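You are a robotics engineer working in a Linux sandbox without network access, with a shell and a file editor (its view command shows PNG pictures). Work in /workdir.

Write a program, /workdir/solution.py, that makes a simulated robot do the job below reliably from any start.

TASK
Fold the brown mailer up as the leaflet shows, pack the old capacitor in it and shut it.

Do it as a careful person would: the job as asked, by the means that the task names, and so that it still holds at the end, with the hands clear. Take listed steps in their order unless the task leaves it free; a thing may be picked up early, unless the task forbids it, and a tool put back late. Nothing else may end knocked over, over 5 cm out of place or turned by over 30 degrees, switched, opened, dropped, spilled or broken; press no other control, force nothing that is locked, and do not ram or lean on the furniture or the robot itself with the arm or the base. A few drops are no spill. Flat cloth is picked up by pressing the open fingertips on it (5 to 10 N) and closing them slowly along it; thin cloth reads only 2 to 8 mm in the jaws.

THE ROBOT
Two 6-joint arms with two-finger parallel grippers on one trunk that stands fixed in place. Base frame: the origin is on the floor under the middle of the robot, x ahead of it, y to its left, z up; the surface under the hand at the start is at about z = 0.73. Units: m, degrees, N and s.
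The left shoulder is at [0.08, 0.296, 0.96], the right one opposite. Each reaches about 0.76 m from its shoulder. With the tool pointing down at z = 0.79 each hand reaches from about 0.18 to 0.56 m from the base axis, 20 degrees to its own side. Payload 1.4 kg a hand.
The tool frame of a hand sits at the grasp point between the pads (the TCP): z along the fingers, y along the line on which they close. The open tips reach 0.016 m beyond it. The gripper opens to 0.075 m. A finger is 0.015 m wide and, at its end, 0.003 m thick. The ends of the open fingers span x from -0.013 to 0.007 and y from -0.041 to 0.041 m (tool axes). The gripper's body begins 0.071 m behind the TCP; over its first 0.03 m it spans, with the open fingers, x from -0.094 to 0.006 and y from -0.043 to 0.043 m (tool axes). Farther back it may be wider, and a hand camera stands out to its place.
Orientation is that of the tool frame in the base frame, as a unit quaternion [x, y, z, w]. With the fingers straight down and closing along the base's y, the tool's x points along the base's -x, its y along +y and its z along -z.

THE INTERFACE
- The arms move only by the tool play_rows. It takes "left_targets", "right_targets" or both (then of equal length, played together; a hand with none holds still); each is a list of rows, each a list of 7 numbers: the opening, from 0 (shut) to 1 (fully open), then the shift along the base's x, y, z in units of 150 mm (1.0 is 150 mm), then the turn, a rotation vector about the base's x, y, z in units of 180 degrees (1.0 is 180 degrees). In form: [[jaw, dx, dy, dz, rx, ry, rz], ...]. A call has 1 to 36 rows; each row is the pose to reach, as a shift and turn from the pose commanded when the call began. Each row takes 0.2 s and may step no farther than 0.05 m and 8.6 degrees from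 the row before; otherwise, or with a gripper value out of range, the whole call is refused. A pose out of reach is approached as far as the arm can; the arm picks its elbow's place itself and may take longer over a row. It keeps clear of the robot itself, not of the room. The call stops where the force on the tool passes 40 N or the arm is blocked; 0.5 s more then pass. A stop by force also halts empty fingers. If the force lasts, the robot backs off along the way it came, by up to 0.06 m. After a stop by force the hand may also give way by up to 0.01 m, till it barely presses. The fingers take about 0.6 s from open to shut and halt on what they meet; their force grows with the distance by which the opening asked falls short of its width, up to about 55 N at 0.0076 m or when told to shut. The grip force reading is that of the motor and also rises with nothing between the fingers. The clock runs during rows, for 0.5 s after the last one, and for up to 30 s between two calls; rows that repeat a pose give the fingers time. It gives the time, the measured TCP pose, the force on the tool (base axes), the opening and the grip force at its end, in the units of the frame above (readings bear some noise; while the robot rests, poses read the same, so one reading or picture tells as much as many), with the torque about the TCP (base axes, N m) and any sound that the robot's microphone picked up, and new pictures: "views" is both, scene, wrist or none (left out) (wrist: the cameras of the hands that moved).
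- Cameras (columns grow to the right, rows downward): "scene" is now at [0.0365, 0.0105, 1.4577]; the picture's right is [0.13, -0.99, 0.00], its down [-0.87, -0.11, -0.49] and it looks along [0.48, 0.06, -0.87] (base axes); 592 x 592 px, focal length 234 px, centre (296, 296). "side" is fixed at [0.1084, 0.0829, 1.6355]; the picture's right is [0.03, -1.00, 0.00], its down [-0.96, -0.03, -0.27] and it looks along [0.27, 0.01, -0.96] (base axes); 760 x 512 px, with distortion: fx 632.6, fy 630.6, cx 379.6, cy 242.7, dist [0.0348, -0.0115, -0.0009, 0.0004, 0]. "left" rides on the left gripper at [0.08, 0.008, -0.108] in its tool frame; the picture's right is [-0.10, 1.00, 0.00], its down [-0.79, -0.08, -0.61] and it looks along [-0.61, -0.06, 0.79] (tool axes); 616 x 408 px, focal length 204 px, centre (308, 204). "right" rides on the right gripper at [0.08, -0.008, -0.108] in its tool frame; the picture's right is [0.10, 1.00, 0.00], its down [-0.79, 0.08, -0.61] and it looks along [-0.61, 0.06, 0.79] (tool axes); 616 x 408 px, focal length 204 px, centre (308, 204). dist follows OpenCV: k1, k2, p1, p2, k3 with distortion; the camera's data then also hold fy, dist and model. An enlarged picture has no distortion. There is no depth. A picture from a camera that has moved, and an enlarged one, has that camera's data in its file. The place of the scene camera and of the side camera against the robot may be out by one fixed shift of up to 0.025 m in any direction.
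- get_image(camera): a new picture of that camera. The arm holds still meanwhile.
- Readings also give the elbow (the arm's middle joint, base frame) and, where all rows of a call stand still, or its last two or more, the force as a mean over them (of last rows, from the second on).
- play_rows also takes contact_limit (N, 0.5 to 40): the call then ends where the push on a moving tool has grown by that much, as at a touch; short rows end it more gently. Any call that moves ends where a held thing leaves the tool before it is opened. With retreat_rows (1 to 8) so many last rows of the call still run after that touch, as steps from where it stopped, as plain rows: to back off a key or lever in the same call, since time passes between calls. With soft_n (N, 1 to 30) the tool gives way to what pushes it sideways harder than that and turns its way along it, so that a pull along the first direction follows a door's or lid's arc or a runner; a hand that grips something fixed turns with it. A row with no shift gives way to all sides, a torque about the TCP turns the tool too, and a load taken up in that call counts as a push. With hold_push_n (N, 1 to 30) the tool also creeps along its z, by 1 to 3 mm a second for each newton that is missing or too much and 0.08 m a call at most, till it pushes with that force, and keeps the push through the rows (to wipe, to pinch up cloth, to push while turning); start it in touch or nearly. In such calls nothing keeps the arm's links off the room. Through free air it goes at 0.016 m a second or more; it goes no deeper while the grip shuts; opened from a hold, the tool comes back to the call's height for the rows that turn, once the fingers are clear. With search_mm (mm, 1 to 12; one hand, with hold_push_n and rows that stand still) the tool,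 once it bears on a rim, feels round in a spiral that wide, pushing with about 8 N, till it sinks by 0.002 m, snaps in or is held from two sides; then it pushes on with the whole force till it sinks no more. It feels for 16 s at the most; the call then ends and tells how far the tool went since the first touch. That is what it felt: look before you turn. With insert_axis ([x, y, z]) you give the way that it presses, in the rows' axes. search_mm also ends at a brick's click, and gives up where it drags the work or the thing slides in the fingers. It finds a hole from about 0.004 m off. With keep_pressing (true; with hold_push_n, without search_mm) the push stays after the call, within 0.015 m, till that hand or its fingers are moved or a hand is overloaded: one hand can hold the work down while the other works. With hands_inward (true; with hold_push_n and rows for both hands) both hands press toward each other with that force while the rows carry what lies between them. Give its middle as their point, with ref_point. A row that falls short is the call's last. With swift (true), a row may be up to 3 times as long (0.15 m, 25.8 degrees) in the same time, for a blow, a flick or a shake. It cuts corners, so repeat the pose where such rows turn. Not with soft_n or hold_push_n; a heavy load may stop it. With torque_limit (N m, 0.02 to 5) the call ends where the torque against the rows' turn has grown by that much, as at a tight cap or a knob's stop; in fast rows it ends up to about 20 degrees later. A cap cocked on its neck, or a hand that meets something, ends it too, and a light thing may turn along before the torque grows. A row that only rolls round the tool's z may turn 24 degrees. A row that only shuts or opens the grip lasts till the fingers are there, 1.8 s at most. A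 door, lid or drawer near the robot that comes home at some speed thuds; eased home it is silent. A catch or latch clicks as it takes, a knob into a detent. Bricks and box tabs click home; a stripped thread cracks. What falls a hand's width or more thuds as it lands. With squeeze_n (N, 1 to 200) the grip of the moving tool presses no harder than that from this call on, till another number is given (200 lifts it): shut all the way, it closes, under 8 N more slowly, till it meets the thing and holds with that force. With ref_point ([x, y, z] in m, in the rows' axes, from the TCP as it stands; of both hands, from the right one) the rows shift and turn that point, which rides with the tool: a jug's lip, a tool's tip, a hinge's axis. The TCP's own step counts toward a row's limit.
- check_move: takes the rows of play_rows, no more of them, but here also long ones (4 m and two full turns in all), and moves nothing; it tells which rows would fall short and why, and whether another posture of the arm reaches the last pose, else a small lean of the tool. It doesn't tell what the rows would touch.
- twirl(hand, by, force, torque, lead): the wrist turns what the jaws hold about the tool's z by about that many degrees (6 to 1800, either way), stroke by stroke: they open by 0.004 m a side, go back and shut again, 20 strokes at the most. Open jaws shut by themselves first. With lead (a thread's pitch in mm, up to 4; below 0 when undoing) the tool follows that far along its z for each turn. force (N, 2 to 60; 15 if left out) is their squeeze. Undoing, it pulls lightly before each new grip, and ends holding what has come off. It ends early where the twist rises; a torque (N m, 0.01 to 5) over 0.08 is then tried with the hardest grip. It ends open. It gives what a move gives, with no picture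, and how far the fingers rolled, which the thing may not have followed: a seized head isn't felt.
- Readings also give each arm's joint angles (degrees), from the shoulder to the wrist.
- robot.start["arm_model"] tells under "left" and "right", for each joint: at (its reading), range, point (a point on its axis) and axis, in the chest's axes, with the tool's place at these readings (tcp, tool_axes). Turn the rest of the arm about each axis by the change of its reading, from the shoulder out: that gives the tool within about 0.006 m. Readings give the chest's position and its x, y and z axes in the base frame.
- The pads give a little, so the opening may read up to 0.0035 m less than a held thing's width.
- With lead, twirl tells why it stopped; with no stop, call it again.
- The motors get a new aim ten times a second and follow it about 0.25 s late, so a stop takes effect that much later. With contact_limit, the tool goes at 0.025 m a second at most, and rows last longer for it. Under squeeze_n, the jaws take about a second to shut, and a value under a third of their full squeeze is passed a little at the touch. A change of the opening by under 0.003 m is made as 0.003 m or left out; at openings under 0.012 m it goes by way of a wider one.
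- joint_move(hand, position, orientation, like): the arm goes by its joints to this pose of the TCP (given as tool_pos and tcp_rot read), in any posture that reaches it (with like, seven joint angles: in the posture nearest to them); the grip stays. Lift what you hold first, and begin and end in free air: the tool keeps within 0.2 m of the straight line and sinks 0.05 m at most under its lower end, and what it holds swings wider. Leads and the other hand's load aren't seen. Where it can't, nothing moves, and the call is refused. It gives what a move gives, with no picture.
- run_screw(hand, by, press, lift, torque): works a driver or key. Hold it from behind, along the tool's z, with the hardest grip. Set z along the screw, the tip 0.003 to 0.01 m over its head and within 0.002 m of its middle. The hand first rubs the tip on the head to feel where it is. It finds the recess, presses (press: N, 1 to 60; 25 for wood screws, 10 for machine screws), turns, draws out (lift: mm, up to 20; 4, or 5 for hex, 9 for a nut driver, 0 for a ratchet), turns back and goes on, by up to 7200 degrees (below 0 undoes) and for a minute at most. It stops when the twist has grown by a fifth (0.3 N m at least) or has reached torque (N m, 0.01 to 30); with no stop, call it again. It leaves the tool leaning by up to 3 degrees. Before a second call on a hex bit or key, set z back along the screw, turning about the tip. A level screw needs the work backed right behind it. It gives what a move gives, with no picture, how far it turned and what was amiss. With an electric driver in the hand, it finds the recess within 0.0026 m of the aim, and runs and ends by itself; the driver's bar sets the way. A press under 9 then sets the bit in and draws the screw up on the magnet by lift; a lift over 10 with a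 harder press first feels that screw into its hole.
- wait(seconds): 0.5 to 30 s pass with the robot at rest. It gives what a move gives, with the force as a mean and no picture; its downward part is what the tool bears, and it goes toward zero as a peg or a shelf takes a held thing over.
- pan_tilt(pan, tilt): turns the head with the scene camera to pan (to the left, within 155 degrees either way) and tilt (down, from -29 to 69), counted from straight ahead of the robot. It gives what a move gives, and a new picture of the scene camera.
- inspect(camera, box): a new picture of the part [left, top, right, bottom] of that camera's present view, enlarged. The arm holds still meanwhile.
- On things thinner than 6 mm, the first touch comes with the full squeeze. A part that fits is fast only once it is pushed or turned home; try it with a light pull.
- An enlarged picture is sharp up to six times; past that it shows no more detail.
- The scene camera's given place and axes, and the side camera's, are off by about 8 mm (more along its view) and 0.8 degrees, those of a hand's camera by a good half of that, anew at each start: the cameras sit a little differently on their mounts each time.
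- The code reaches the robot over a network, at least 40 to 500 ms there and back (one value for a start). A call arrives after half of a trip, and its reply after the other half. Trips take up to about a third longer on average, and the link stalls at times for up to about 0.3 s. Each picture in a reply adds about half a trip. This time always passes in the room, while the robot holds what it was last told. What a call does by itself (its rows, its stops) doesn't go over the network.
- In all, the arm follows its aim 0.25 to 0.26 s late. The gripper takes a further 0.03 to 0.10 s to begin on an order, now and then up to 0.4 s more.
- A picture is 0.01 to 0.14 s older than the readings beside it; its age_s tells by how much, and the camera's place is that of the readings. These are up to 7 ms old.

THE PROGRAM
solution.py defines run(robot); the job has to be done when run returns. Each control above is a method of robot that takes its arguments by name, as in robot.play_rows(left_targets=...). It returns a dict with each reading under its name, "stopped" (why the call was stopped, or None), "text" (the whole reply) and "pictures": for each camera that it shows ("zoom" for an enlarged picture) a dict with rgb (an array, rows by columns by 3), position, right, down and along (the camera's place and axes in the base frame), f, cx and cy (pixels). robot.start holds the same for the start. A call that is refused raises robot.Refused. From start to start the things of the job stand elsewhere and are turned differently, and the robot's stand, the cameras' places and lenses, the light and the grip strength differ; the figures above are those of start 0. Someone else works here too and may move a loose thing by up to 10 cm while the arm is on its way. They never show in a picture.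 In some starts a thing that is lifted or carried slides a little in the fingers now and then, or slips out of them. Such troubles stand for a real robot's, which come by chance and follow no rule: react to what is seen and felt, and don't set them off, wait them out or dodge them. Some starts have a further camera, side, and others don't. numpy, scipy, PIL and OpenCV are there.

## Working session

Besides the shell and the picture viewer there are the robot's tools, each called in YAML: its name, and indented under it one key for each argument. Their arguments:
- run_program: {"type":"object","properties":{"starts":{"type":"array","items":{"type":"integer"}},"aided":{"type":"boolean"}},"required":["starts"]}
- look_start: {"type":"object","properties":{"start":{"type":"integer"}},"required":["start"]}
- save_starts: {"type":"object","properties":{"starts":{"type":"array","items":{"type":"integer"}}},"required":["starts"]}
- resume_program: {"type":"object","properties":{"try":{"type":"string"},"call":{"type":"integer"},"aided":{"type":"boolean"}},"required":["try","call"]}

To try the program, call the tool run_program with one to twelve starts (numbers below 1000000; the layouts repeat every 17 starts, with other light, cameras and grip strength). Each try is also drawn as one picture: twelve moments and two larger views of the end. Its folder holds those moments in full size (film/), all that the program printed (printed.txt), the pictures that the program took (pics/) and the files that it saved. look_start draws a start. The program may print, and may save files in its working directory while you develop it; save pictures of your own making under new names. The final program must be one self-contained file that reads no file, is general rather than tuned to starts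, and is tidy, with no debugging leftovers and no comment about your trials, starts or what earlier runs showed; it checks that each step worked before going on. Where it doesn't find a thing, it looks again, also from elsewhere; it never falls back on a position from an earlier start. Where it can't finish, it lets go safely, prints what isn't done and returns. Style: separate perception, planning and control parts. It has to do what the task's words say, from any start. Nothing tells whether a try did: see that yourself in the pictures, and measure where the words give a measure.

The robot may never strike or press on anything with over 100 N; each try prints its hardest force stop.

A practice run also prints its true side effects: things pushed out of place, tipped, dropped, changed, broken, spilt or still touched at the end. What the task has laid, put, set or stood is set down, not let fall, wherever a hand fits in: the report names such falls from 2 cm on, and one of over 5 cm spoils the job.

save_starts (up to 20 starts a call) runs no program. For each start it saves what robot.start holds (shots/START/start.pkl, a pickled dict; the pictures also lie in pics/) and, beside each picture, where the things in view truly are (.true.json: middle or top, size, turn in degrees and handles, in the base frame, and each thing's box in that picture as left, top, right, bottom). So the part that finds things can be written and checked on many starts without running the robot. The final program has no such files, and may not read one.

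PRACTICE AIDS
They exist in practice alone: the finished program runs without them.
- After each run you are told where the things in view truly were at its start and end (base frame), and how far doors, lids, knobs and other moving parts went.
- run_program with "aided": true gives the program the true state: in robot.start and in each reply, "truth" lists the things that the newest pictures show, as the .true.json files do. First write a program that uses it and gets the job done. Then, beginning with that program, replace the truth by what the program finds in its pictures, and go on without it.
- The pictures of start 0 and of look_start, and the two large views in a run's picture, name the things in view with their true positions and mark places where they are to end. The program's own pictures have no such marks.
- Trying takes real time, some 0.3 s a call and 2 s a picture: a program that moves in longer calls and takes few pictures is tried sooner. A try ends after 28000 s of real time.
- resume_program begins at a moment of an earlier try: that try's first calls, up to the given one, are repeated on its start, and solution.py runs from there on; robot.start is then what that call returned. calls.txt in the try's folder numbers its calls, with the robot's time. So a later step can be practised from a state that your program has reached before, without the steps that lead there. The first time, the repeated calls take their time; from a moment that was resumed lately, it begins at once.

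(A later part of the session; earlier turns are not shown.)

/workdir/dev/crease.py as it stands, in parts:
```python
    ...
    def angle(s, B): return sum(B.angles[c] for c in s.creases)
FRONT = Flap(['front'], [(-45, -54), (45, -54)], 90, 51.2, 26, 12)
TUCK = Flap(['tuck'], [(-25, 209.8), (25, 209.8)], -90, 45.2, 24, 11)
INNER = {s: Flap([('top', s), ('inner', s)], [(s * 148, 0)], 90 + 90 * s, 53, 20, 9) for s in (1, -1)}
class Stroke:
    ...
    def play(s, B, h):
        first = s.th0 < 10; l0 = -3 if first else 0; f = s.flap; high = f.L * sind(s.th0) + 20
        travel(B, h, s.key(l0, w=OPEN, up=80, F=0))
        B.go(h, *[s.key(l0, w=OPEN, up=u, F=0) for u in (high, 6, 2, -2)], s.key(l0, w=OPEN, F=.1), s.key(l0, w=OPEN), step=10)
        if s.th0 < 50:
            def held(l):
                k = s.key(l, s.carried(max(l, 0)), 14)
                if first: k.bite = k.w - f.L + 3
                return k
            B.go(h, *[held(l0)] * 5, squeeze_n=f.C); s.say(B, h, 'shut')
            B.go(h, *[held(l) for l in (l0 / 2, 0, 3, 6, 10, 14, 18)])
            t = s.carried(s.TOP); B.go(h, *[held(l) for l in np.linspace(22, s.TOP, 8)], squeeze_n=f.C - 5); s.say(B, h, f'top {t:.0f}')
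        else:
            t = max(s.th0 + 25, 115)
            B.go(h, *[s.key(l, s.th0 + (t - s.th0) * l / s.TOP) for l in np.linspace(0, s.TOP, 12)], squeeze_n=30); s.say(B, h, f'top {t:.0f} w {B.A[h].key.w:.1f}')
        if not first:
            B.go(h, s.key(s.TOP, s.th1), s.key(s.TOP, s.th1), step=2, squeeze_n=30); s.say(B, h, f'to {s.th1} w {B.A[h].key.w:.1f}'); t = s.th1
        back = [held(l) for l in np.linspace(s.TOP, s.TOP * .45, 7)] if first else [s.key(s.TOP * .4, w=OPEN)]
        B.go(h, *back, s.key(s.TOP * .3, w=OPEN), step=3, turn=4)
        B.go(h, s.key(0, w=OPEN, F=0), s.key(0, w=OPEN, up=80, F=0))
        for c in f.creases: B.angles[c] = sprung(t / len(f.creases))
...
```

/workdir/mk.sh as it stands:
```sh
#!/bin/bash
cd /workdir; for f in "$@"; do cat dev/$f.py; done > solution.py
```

```bash
cd /workdir
sed -i 's/l0 = -3 if first/l0 = -4 if first/; s/90, 51.2, 26, 12)/90, 51.2, 27, 17)/; s/-90, 45.2, 24, 11)/-90, 45.2, 25, 16)/; s/53, 20, 9)/53, 20, 11)/; s/squeeze_n=f.C - 5)/squeeze_n=f.C * .6)/; s/first = s.th0 < 10; l0 = -4 if first else 0/first = s.th0 < 15; l0 = -4 if first else 0/' dev/crease.py && ./mk.sh core box plan crease push acts e1 && python3 tmp/dry.py | tail -1
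```

```text
dry ok 93 calls 754 rows
```

run_program:
  starts: [12]
  aided: true

```text
start 12: the program crashed; ended at 59 s after 26 calls; force stops 1, the hardest at 40 N; side effects: none; picture: runs/035_start12/film.png
truly, at the start (base frame, m): brown mailer middle [0.408, -0.046, 0.731], turned -96.0 degrees; old capacitor middle [0.505, -0.298, 0.746], turned -76.0 degrees; brown mailer inside top [0.412, -0.046, 0.733], turned -96.0 degrees; brown mailer left front ear middle [0.343, 0.076, 0.731], turned to -0.0 degrees (shut 90.0, open 0.0); brown mailer left outer wall middle [0.421, 0.073, 0.731], turned to -0.0 degrees (shut 90.0, open 0.0); brown mailer front wall middle [0.329, -0.037, 0.731], turned to 0.0 degrees (shut 90.0, open 0.0); brown mailer left wall top middle [0.424, 0.101, 0.731], turned to 0.0 degrees (shut 90.0, open 0.0); brown mailer left inner wall middle [0.427, 0.129, 0.731], turned to 0.0 degrees (shut 90.0, open 0.0); brown mailer left back ear middle [0.498, 0.059, 0.731], turned to 0.0 degrees (shut 90.0, open 0.0); brown mailer right inner wall middle [0.389, -0.221, 0.731], turned to 0.0 degrees (shut 90.0, open 0.0); brown mailer right front ear middle [0.318, -0.15, 0.731], turned to -0.0 degrees (shut 90.0, open 0.0); brown mailer right wall top middle [0.392, -0.193, 0.731], turned to 0.0 degrees (shut 90.0, open 0.0); brown mailer back wall middle [0.487, -0.054, 0.731], turned to -0.0 degrees (shut 90.0, open 0.0); brown mailer right outer wall middle [0.395, -0.164, 0.731], turned to -0.0 degrees (shut 90.0, open 0.0); brown mailer right back ear middle [0.473, -0.167, 0.731], turned to 0.0 degrees (shut 90.0, open 0.0); brown mailer left lid wing middle [0.577, 0.037, 0.731], turned to 0.0 degrees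 (shut 90.0, open 0.0)
truly, at the end (base frame, m): brown mailer middle [0.408, -0.046, 0.732], turned -96.0 degrees; old capacitor middle [0.329, -0.372, 0.746], turned 0.0 degrees; brown mailer inside top [0.412, -0.046, 0.733], turned -96.0 degrees; brown mailer front wall middle [0.335, -0.038, 0.747], turned to 38.9 degrees (shut 90.0, open 0.0); brown mailer right front ear middle [0.324, -0.15, 0.747], turned to 0.0 degrees (shut 90.0, open 0.0); brown mailer right outer wall middle [0.395, -0.164, 0.732], turned to 0.1 degrees (shut 90.0, open 0.0); brown mailer right wall top middle [0.392, -0.193, 0.732], turned to -0.0 degrees (shut 90.0, open 0.0); brown mailer right inner wall middle [0.389, -0.221, 0.732], turned to -0.0 degrees (shut 90.0, open 0.0); brown mailer back wall middle [0.488, -0.054, 0.732], turned to -0.0 degrees (shut 90.0, open 0.0); brown mailer right back ear middle [0.474, -0.167, 0.732], turned to 0.0 degrees (shut 90.0, open 0.0); brown mailer left front ear middle [0.348, 0.075, 0.747], turned to -0.0 degrees (shut 90.0, open 0.0); brown mailer left outer wall middle [0.421, 0.073, 0.732], turned to 0.0 degrees (shut 90.0, open 0.0); brown mailer left wall top middle [0.425, 0.101, 0.732], turned to -0.0 degrees (shut 90.0, open 0.0); brown mailer left back ear middle [0.498, 0.058, 0.732], turned to 0.0 degrees (shut 90.0, open 0.0); brown mailer lid middle [0.565, -0.063, 0.732], turned to 0.0 degrees (shut 90.0, open 0.0); brown mailer right lid wing middle [0.555, -0.163, 0.732], turned to 0.0 degrees (shut 90.0, open 0.0)
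truly, parts that move: brown mailer left front ear turns from 90 (shut) to 0 (open) degrees: -0 at the start, -0 to -0 on the way, -0 at the end; brown mailer left outer wall turns from 90 (shut) to 0 (open) degrees: -0 at the start, -0 to -0 on the way, 0 at the end; brown mailer front wall turns from 90 (shut) to 0 (open) degrees: 0 at the start, 0 to 78.9 on the way, 38.9 at the end; brown mailer left wall top turns from 90 (shut) to 0 (open) degrees: 0 at the start, 0 to 0 on the way, -0 at the end; brown mailer left inner wall turns from 90 (shut) to 0 (open) degrees: 0 at the start, 0 to 0 on the way, -0 at the end; brown mailer left back ear turns from 90 (shut) to 0 (open) degrees: 0 at the start, 0 to 0 on the way, 0 at the end; brown mailer right inner wall turns from 90 (shut) to 0 (open) degrees: 0 at the start, 0 to 0 on the way, -0 at the end; brown mailer right front ear turns from 90 (shut) to 0 (open) degrees: -0 at the start, -0 to -0 on the way, 0 at the end
park score 11 0 1
held 51.8 [-0.  -0.7  4.8]
stroke ['front'] 0->70 right [ 45. -54.   0.] 30 -1 score 6
  shut: w 63.7 gf 14.0 lean -2.3 d 15.8/19 z 1.5 [0.0]
  top 64: w 46.1 gf 0.0 lean 50.9 d 4.3/19 z 12.7 [21.2]
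rest | fw=21 | box [0. 0. 2.] -96.0 t0
stroke ['front'] 21->125 right [ 45. -54.   0.] 30 -1 score 5
  shut: w 65.0 gf 15.0 lean -0.1 d 20.0/23 z 1.0 [21.2]
  top 92: w 46.5 gf 7.8 lean 52.1 d 6.3/23 z 13.8 [78.9]
  NOTE ['stopped in row 3 (right hand): the force on the tool passed its limit at 40 N (the readings are from after the stop); the commanded pose is now the measured one']
Traceback (most recent call last):
  File "solution.py", line 498, in run
    h=stroke(B,FRONT,t); sense(B); B.show('rest'); need(B.angles['front']>15,'front')
  File "solution.py", line 409, in stroke
    k.play(B, h); return h
    ~~~~~~^^^^^^
  File "solution.py", line 391, in play
    B.go(h, s.key(s.TOP, s.th1), s.key(s.TOP, s.th1), step=2, squeeze_n=30); s.say(B, h, f'to {s.th1} w {B.A[h].key.w:.1f}'); t = s.th1
    ~~~~^^^^^^^^^^^^^^^^^^^^^^^^^^^^^^^^^^^^^^^^^^^^^^^^^^^^^^^^^^^^^^^^^^^
  File "solution.py", line 170, in go
    def go(s, h, *keys, step=25, turn=6, **kw): return s.send({h: s.plan(h, keys, step, turn)}, **kw)
                                                       ~~~~~~^^^^^^^^^^^^^^^^^^^^^^^^^^^^^^^^^^^^^^^^
  File "solution.py", line 160, in send
    raise Failed(r['stopped'])
<run_path>.Failed: stopped in row 3 (right hand): the force on the tool passed its limit at 40 N (the readings are from after the stop); the commanded pose is now the measured one
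```

```bash
cd /workdir; wc -l dev/*.py; cat mk.sh
```

```text
   35 dev/acts.py
   63 dev/base.py
   96 dev/box.py
  195 dev/core.py
   84 dev/crease.py
   27 dev/curl0.py
   28 dev/curl1.py
   14 dev/e1.py
   17 dev/e2.py
   22 dev/e3.py
   19 dev/e4.py
   13 dev/e5.py
   15 dev/e6.py
   29 dev/e7.py
   18 dev/e8.py
   32 dev/e9.py
   52 dev/flat.py
   38 dev/kin.py
  108 dev/mot.py
   56 dev/plan.py
   27 dev/push.py
   15 dev/setup12.py
 1003 total
#!/bin/bash
cd /workdir; for f in "$@"; do cat dev/$f.py; done > solution.py
```

```bash
cd /workdir; cat dev/core.py dev/box.py
```

```text
import re, time, pickle
import numpy as np, cv2
from scipy.spatial.transform import Rotation
np.set_printoptions(precision=3, suppress=True, linewidth=200)
HANDS = ('left', 'right')
X, Y, UP = np.eye(3)
DOWN = np.diag([-1., 1, -1])
OPEN = 75.
def vec(*a): return np.array(a, float)
def sind(a): return np.sin(np.radians(a))
def cosd(a): return np.cos(np.radians(a))
def norm(v): return float(np.linalg.norm(v))
def spin(a, t):
    x, y, z = a; c, s = np.cos(t), np.sin(t); C = 1 - c
    return np.array([[c+x*x*C, x*y*C-z*s, x*z*C+y*s], [x*y*C+z*s, c+y*y*C, y*z*C-x*s], [x*z*C-y*s, y*z*C+x*s, c+z*z*C]])
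def expm(v):
    t = norm(v); return np.eye(3) if t < 1e-12 else spin(np.asarray(v) / t, t)
def logm(R):
    v = vec(R[2, 1]-R[1, 2], R[0, 2]-R[2, 0], R[1, 0]-R[0, 1]) / 2; s = norm(v); c = (np.trace(R) - 1) / 2
    if s < 1e-4 and c < 0: return Rotation.from_matrix(R).as_rotvec()
    return v if s < 1e-9 else v / s * np.arctan2(s, c)
def Rx(d): return spin(X, np.radians(d))
def Ry(d): return spin(Y, np.radians(d))
def Rz(d): return spin(UP, np.radians(d))
def cross(a, b):
    return np.stack([a[..., 1]*b[..., 2]-a[..., 2]*b[..., 1], a[..., 2]*b[..., 0]-a[..., 0]*b[..., 2], a[..., 0]*b[..., 1]-a[..., 1]*b[..., 0]], -1)
def project(c, P):
    d = np.asarray(P, float) - np.asarray(c['position']) * 1000; z = d @ c['along']
    return np.stack([d @ c['right'] / z * c['f'] + c['cx'], d @ c['down'] / z * c['f'] + c['cy']], -1)
class Failed(Exception): pass
class Chain:
    USED = [0, 1, 3, 4, 5, 6]
    def __init__(s, start, h):
        m = start['arm_model'][h]; U = s.USED
        o = vec(0, 0, round(start['chest position'][2], 3))
        s.at = np.radians(m['at'])[U]; s.lim = np.radians(m['range'])[U]
        s.pt = (np.array(m['point'])[U] + o) * 1000; s.ax = np.array(m['axis'])[U]; s.ax /= np.linalg.norm(s.ax, axis=1)[:, None]
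        s.tcp = (np.array(m['tcp']) + o) * 1000
        u, _, vt = np.linalg.svd(np.array(m['tool_axes']).T); s.R = u @ vt
    def links(s, q):
        R = np.eye(3); t = np.zeros(3); P = []; A = []
        for i in range(6):
            P.append(R @ s.pt[i] + t); A.append(R @ s.ax[i])
            Ri = spin(s.ax[i], q[i] - s.at[i]); t = t + R @ (s.pt[i] - Ri @ s.pt[i]); R = R @ Ri
        return R @ s.tcp + t, R @ s.R, np.array(P), np.array(A)
    def fk(s, q): return s.links(q)[:2]
    def ik(s, p, R, q, it=40, clip=True):
        q = np.array(q, float)
        for _ in range(it):
            p1, R1, P, A = s.links(q); e = np.r_[p - p1, 200 * logm(R @ R1.T)]
            if norm(e) < 0.02: break
            J = np.vstack([cross(A, p1 - P).T, 200 * A.T])
            d = np.linalg.solve(J.T @ J + 10 * np.eye(6), J.T @ e)
            q = q + d * min(1, 0.5 / np.abs(d).max())
            if clip: q = np.clip(q, s.lim[:, 0], s.lim[:, 1])
        return q, norm(e)
class Key:
    """p: where the tool point `at` (x, side, z) is to be; side -1/+1 is a finger's inner face, 0 the middle"""
    def __init__(s, p=None, R=None, w=None, F=None, at=None, M=None, bite=0.):
        s.p = None if p is None else np.asarray(p, float); s.R = R; s.w = w; s.F = None if F is None else np.asarray(F, float); s.at = at
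        s.M = None if M is None else np.asarray(M, float); s.bite = bite
    def offset(s, at=None):
        x, side, z = at or s.at; return vec(x, side * s.w / 2, z)
    def tcp(s): return s.p - s.R @ s.offset()
    def point(s, at): return s.tcp() + s.R @ s.offset(at)
TIP = (0, 0, 16)
ZERO = np.zeros(3)
def fill(start, keys, step=25, turn=6):
    out = []; a = start
    for k in keys:
        at = k.at or a.at; p0 = a.point(at)
        b = Key(p0 if k.p is None else k.p, a.R if k.R is None else k.R, a.w if k.w is None else k.w, a.F if k.F is None else k.F, at, a.M if k.M is None else k.M, k.bite)
        v = logm(b.R @ a.R.T)
        n = int(np.ceil(max(1, norm(b.p - p0) / step, np.degrees(norm(v)) / turn, norm(b.F - a.F) / 4, abs(b.w - a.w) / (step * 2)) - 1e-6))
        for t in np.arange(1, n + 1) / n:
            out.append(Key(p0 + (b.p - p0) * t, expm(v * t) @ a.R, a.w + (b.w - a.w) * t, a.F + (b.F - a.F) * t, at, a.M + (b.M - a.M) * t, b.bite))
        a = b
    return out
class Arm:
    KP = vec(80, 80, 80, 10, 10, 10); FLEX = np.radians([.08, .08, .08, .65, .65, .65]); BIAS = np.radians([0, -.12, 0, 0, 0, 0])
    def __init__(s, start, h):
        s.h = h; s.K = Chain(start, h); s.off = np.zeros(6); s.read(start); s.jaw = min(OPEN, s.opening); s.resync()
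    def read(s, r):
        h = s.h
        s.q = s.K.ik(np.array(r[h + '_tool_pos']) * 1000, Rotation.from_quat(r[h + '_tcp_rot']).as_matrix(), np.radians(r[h + '_joint angles'])[Chain.USED], it=3, clip=False)[0]
        s.opening = r[h + '_opening'] * 1000
    def resync(s):
        s.qc = s.q.copy(); s.goal = s.q + s.off; s.slip = np.zeros(6); p, R = s.K.fk(s.goal); s.key = Key(p, R, s.jaw, ZERO, (0, 0, 0), ZERO)
    def torque(s): return s.KP * (s.qc - s.q - s.BIAS)
    def joints(s): return s.q + s.off - s.FLEX * s.torque()
    def now(s):
        p, R = s.K.fk(s.joints()); return Key(p, R, s.opening, ZERO, (0, 0, 0), ZERO)
    def band(s, p):
        return np.radians([.3, .6 + 3e-3 * (np.hypot(*(p - s.K.pt[0])[:2]) - 330), .55, .45, .5, .5])
    def force(s, at=TIP):
        p, R, P, A = s.K.links(s.joints()); wt = 1 / (s.band(p) * s.KP)
        return np.linalg.lstsq(cross(A, s.now().point(at) - P) / 1000 * wt[:, None], s.torque() * wt, rcond=None)[0]
    def commands(s, rows):
        out = []; q = s.goal; slip = s.slip
        for k in rows:
            q1, e = s.K.ik(k.tcp(), k.R, q, clip=False)
            dq = q1 - q; slip = slip + (np.sign(dq) - slip) * np.minimum(1, abs(dq) / np.radians(0.15)); q = q1
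            p, R, P, A = s.K.links(q); tau = (cross(A, k.p - P) @ k.F) / 1000
            qc = q - s.off + s.BIAS + s.band(p) * slip + tau * (1 / s.KP + s.FLEX)
            if e > 1 or (qc < s.K.lim[:, 0]).any() or (qc > s.K.lim[:, 1]).any(): raise Failed(f'{s.h} hand cannot reach {k.p.round()} e={e:.0f} {np.degrees(qc).round()}')
            out.append((qc, q, slip, k))
        return out
class Frame:
    def __init__(s, t=ZERO, yaw=0.): s.t = np.asarray(t, float); s.yaw = yaw; s.R = Rz(yaw)
    def out(s, p): return s.t + np.asarray(p, float) @ s.R.T
    def into(s, p): return (np.asarray(p, float) - s.t) @ s.R
    def key(s, k):
        f = lambda v: None if v is None else s.R @ v
        return Key(None if k.p is None else s.out(k.p), f(k.R), k.w, f(k.F), k.at, f(k.M), k.bite)
class Bot:
    def __init__(s, robot):
        s.r = robot; s.last = dict(robot.start); s.A = {h: Arm(robot.start, h) for h in HANDS}; s.f = Frame(); s.T = {}; s.note(robot.start)
    def note(s, r):
        s.last = {**s.last, **r}
        if 'left_joint angles' in r:
            for a in s.A.values(): a.read(r)
        for t in r.get('truth', []): s.T[t['name'].replace('brown mailer', '').strip()] = t
        return r
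    def jm(s, h, p, R):
        a = s.A[h]; q, e = a.K.ik(np.asarray(p, float), R, a.goal); pc, Rc = a.K.fk(q - a.off)
        s.note(s.r.joint_move(hand=h, position=(pc / 1000).tolist(), orientation=Rotation.from_matrix(Rc).as_quat().tolist()))
        a.qc = q - a.off; a.goal = q; a.slip = np.zeros(6); a.key = Key(p, R, a.jaw, ZERO, (0, 0, 0), ZERO)
    def send(s, C, **kw):
        n = max(map(len, C.values())); todo = [{h: v[min(i, len(v) - 1)] for h, v in C.items()} for i in range(n)]
        while todo:
            # split steps that the robot would refuse
            prev = {h: s.A[h].qc for h in C}; batch = []
            while todo and len(batch) < 36:
                row = todo[0]; big = 0
                for h in C:
                    (p0, R0), (p1, R1) = s.A[h].K.fk(prev[h]), s.A[h].K.fk(row[h][0])
                    big = max(big, norm(p1 - p0) / 48, np.degrees(norm(logm(R1 @ R0.T))) / 8.3)
                if big > 1: row = {h: (prev[h] + (row[h][0] - prev[h]) / np.ceil(big * 1.1),) + row[h][1:] for h in C}
                else: todo.pop(0)
                batch.append(row); prev = {h: row[h][0] for h in C}
            args = {}
            for h in C:
                a = s.A[h]; p0, R0 = a.K.fk(a.qc); args[h + '_targets'] = rows = []
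                for row in batch:
                    p, R = a.K.fk(row[h][0]); k = row[h][3]
                    rows.append([float(np.clip((k.w - k.bite) / OPEN, 0, 1))] + np.r_[(p - p0) / 150, logm(R @ R0.T) / np.pi].tolist())
            r = s.note(s.r.play_rows(**args, **kw))
            extra = [l for l in r['text'].split('\n') if l and not l.startswith(('stops so', 'left_', 'right_', 'chest', 'head', 'time', 'left joints', 'right joints'))]
            if extra: print('  NOTE', extra)
            done = len(batch)
            if r['stopped']:
                m = re.search(r'row (\d+)', r['stopped']); done = int(m.group(1)) if m else done
            for h in C:
                a = s.A[h]; a.qc, a.goal, a.slip, a.key = batch[done - 1][h]; a.jaw = a.key.w
            if r['stopped']:
                if 'left the tool' in r['stopped']:
                    for h in C: s.A[h].qc = s.A[h].q.copy()
                    todo = batch[done - 1:] + todo; continue
                for h in C: s.A[h].resync()
                raise Failed(r['stopped'])
            if any('out of reach' in l or 'would meet' in l for l in extra): raise Failed('short')
        return r
    def settle(s, h, tol=1.2, tries=2, gain=.9):
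        """make up for what the arm falls short of its last key"""
        a = s.A[h]
        for _ in range(tries):
            if norm(a.now().point(a.key.at) - a.key.p) < tol: break
            step = gain * (a.goal - a.joints()); s.send({h: [(a.qc + step, a.goal, a.slip, a.key)] * 2})
    def plan(s, h, keys, step=25, turn=6): return s.A[h].commands(fill(s.A[h].key, [s.f.key(k) for k in keys], step, turn))
    def go(s, h, *keys, step=25, turn=6, **kw): return s.send({h: s.plan(h, keys, step, turn)}, **kw)
    def go2(s, plans, step=25, turn=6, **kw): return s.send({h: s.plan(h, k, step, turn) for h, k in plans.items()}, **kw)
    def tip(s, h, at=TIP): return s.f.into(s.A[h].now().point(at))
    def axes(s, h): return s.f.R.T @ s.A[h].now().R
    def ang(s, *names): return [s.T[n]['now'] if n in s.T else None for n in names]
    def true_frame(s):
        """floor pose from the truth's hinge pivots"""
        t = s.T['']; c = np.array(t['centre']) * 1000; return Frame(vec(c[0], c[1], 730), t['yaw'])
    def show(s, tag, h=None):
        o = tag
        if h:
            a = s.A[h]; p = s.tip(h, a.key.at); o += f' p {p.round(1)} err {(p - s.f.into(a.key.p)).round(1)} w {a.opening:.1f} F {(s.f.R.T @ a.force(a.key.at)).round(1)}'
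        o += ' | ' + ' '.join(f"{''.join(w[0] for w in n.split())}={t['now']:.0f}" for n, t in sorted(s.T.items()) if 'now' in t and abs(t['now']) > 1.5)
        t = s.T['']; print(o + f" | box {s.f.into(np.array(t['centre']) * 1000).round()} {t['yaw']} t{t['tilt']}")
    def look(s, size=150, c=(0, 0, 30), cam='scene'):
        pic = s.r.start['pictures'][cam]; u = project(pic, s.f.out(c)); w = size * pic['f'] / 750
        return s.note(s.r.inspect(camera=cam, box=[int(u[0] - w), int(u[1] - w), int(u[0] + w), int(u[1] + w)]))
def grip(head, lean=0., beta=0., flip=1):
    """jaws close along `head`; lean>0: the hand's top goes toward `head`; beta tilts it along the hinge"""
    return Rz(head) @ Ry(lean) @ Rx(beta) @ DOWN @ Rz(90 * flip)
def setup(robot, home=True):
    B = Bot(robot); B.A['left'].off = np.radians([-0.07, 0.64, -0.34, 0.25, 0.56, -0.46]); B.A['right'].off = np.radians([-0.33, -1.03, 2.23, -3.0, -0.2, 3.0])
    for a in B.A.values(): a.resync()
    B.f = Frame([408, -46, 730], -96.2)
    if home: B.jm('left', vec(330, 200, 920), DOWN); B.jm('right', vec(330, -280, 920), DOWN)
    return B
TABLE = 730.
def mirrored(half): return half + [(-x, y) for x, y in half[::-1]]
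def panel_table():
    """name -> (parent, point on the crease, direction from the crease into the panel, outline), all on the flat blank"""
    T = {'floor': (None, None, None, mirrored([(93.3, -54), (93.3, 54)])),
         'front': ('floor', (0, -54), (0, -1), mirrored([(0.1, -95), (5.5, -96.3), (9.3, -100), (10.6, -105.2), (90, -105.2), (90, -54)])),
         'back': ('floor', (0, 54), (0, 1), mirrored([(90, 54), (90, 105)])),
         'lid': ('back', (0, 105), (0, 1), mirrored([(82.5, 105), (82.5, 209.8)])),
         'tuck': ('lid', (0, 209.8), (0, 1), mirrored([(78, 209.8), (78, 233), (76.3, 241.4), (71.6, 248.6), (64.4, 253.3), (56, 255)]))}
    ear = [(90, 57.5), (136, 57.5), (140, 62), (140, 88), (115.5, 102.3), (90, 103.5)]
    for s in (1, -1):
        for name, parent, x, pts in (
                ('front ear', 'front', 90, [(x, -y) for x, y in ear[::-1]]), ('back ear', 'back', 90, ear),
                ('outer', 'floor', 93.3, [(93.3, -55.5), (144.3, -55.5), (144.3, 55.5), (93.3, 55.5)]),
                ('top', ('outer', s), 144.3, [(144.3, -52), (151.2, -52), (151.2, 52), (144.3, 52)]),
                ('inner', ('top', s), 151.2, [(151.2, -52), (201, -49), (201, -38), (204, -37), (204, -20), (201, -19), (201, 19), (204, 20), (204, 37), (201, 38), (201, 49), (151.2, 52)]),
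                ('wing', 'lid', 81.7, [(81.7, 108), (92, 110), (103, 119.5), (115, 135), (124.5, 152), (124.5, 188), (81.7, 203)])):
            T[name, s] = (parent, (s * x, 0), (s, 0), [(s * a, b) for a, b in pts][::s])
    return T
PANELS = panel_table()
CREASES = [n for n in PANELS if n != 'floor']
def placements(angles):
    """name -> (R, t) that takes a flat-blank point (z = 0 at mid-thickness) into the box frame"""
    out = {}
    for name, (parent, at, way, _) in PANELS.items():
        if parent is None: out[name] = (np.eye(3), vec(0, 0, 1.5)); continue
        R, t = out[parent]; c = vec(*at, 0); Q = spin(vec(way[1], -way[0], 0), np.radians(angles.get(name, 0)))
        out[name] = (R @ Q, t + R @ (c - Q @ c))
    return out
def panel_cloud(outline, step=7):
    P = np.array(outline, float); pts = []
    for a, b in zip(P, np.roll(P, -1, 0)):
        n = int(np.ceil(norm(b - a) / step)); pts += [a + (b - a) * k / n for k in range(n)]
    lo, hi = P.min(0), P.max(0)
    pts += [(x, y) for x in np.arange(lo[0] + 6, hi[0], 12) for y in np.arange(lo[1] + 6, hi[1], 12) if cv2.pointPolygonTest(P.astype('f4'), (x, y), False) > 0]
    return np.c_[np.array(pts), np.zeros(len(pts))]
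CLOUDS = {n: panel_cloud(v[3]) for n, v in PANELS.items()}
def box_cloud(angles, names=None):
    return np.vstack([CLOUDS[n] @ R.T + t for n, (R, t) in placements(angles).items() if names is None or n in names])
def hand_gap(P, w, tip=-100.):
    """rough distance from points in the tool frame to the hand; fingers count only behind z = -tip"""
    x, y, z = P[..., 0], abs(P[..., 1]), P[..., 2]; u = 16 - z
    thick = np.minimum(3 + np.maximum(0.13 * u, 3.5 + 0.43 * (u - 27)), 25)
    side = np.maximum(7 + 0.8 * u, 48 + 1.84 * (u - 51))
    finger = np.max([x - 6, (-x - side) * np.where(u > 51, .48, .78), -x - 94, w / 2 - y, y - w / 2 - thick, -u, u - 87, tip - u], 0)
    body = np.max([x - 6, -x - 94, y - 47, z + 71, -z - 103], 0)
    motor = np.maximum(np.hypot(x + 44, y) - 36, np.maximum(z + 100, -z - 200))
    stalk = np.max([x - 90, -x, y - 14, z + 103, -z - 130], 0)
    camera = np.sqrt((x - 86) ** 2 + y ** 2 + (z + 116) ** 2) - 26
    return np.min([finger, body, motor, stalk, camera], 0)
def hand_balls():
    """(x, y, z, radius) that cover the hand behind the fingers"""
    B = [(x, y, -86, 17) for x in (-80, -44, -8) for y in (-33, 0, 33)] + [(-44, 0, z, 36) for z in (-125, -165)] + [(x, 0, -116, 14) for x in (15, 40, 60)] + [(86, 0, -116, 24)]
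    return np.array(B + [(-8, 0, -15, 14), (-20, 0, -42, 26), (-65, 0, -62, 22)], float)
BALLS = hand_balls()
class Reach:
    """closed-form kinematics for many poses at once"""
    def __init__(s, K):
        P, q = K.pt, K.at; s.base = P[0].copy(); s.base[2] = P[1][2]; s.lim = np.degrees(K.lim)
        s.r0 = np.hypot(*(P[1] - P[0])[:2]); s.l1 = norm(P[2] - P[1]); s.l2 = norm(P[3] - P[2])
        W = P[4] + K.ax[4] * ((P[5] - P[4]) @ K.ax[4]); s.l3 = norm(W - P[3]); s.w = (W - K.tcp) @ K.R
        d = P[3] - P[2]; s.bend = q[1] + q[2] - np.arctan2(np.hypot(d[0], d[1]), d[2]); s.side = np.sign(K.ax[0][2])
    def solve(s, p, R):
        W = p + R @ s.w; d = W - s.base; q1 = np.arctan2(d[:, 1], d[:, 0]); o = 0 * q1
        r = np.stack([np.cos(q1), np.sin(q1), o], 1); t = np.stack([-np.sin(q1), np.cos(q1), o], 1); z = R[:, :, 2]
        phi = np.arctan2((z * r).sum(1), z[:, 2]) % (2 * np.pi); q5 = np.arccos(np.clip((z * t).sum(1), -1, 1))
        e = r * np.sin(phi)[:, None] + UP * np.cos(phi)[:, None]; x0 = r * np.cos(phi)[:, None] - UP * np.sin(phi)[:, None]
        q6 = np.arctan2((R[:, :, 0] * cross(z, x0)).sum(1), (R[:, :, 0] * x0).sum(1))
        J4 = W - s.l3 * e; a = ((J4 - s.base) * r).sum(1) - s.r0; b = J4[:, 2] - s.base[2]; D = np.hypot(a, b)
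        g = np.arccos(np.clip((D ** 2 - s.l1 ** 2 - s.l2 ** 2) / (2 * s.l1 * s.l2), -1, 1))
        q2 = np.arctan2(a, b) - np.arctan2(s.l2 * np.sin(g), s.l1 + s.l2 * np.cos(g)); q3 = g + s.bend
        q = np.degrees(np.stack([s.side * q1, q2, q3, phi - q2 - q3, np.pi / 2 + s.side * (q5 - np.pi / 2), s.side * q6], 1))
        margin = np.minimum(np.minimum(q - s.lim[:, 0], s.lim[:, 1] - q).min(1), (s.l1 + s.l2 - 12 - D) / 3)
        margin = np.minimum(margin, 68 - abs(q[:, 4] - 90))
        E = s.base + r * (s.r0 + s.l1 * np.sin(q2))[:, None] + UP * (s.l1 * np.cos(q2))[:, None]
        n = r * -np.cos(phi)[:, None] + UP * np.sin(phi)[:, None]
        arm = np.stack([E + (J4 - E) * k for k in (0, .25, .5, .75, 1)] + [W + 45 * n], 1)
        hand = p[:, None] + BALLS[:, :3] @ R.transpose(0, 2, 1)
        return q, margin, np.concatenate([hand, arm], 1)
    def jacobian(s, q, p, R, tip):
        """the tip's speed for each joint"""
        a = np.radians(q[:, 0]) * s.side; q2 = np.radians(q[:, 1:2]); phi = np.radians(q[:, 1:4].sum(1))[:, None]
        r = np.stack([np.cos(a), np.sin(a), 0 * a], 1); t = cross(UP, r); W = p + R @ s.w; S = s.base + s.r0 * r
        e = r * np.sin(phi) + UP * np.cos(phi); n = r * np.cos(phi) - UP * np.sin(phi)
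        joints = [(s.base, s.side * UP), (S, t), (S + s.l1 * (r * np.sin(q2) + UP * np.cos(q2)), t), (W - s.l3 * e, t), (W, s.side * n), (W, s.side * R[:, :, 2])]
        return np.stack([cross(axis, tip - point) for point, axis in joints], 1)
RADII = np.r_[BALLS[:, 3], 50, 45, 45, 42, 42, 38]
def poses(keys, frame):
    return frame.out(np.array([k.tcp() for k in keys])), frame.R @ np.array([k.R for k in keys])
def room_gap(C):
    """clearance of the arm's balls from the table and from the robot's own platform"""
    n = len(BALLS) - 3; table = (C[:, :n, 2] - RADII[:n]).min(1) - TABLE
    d = np.maximum(np.stack([C[..., 0] - 150, C[..., 2] - 895], -1), 0)
    return table, (np.linalg.norm(d, axis=-1) - RADII).min(1)
def arms_gap(A, B):
    return (np.linalg.norm(A[:, :, None] - B[:, None], axis=-1) - RADII[:, None] - RADII).min((1, 2))
```

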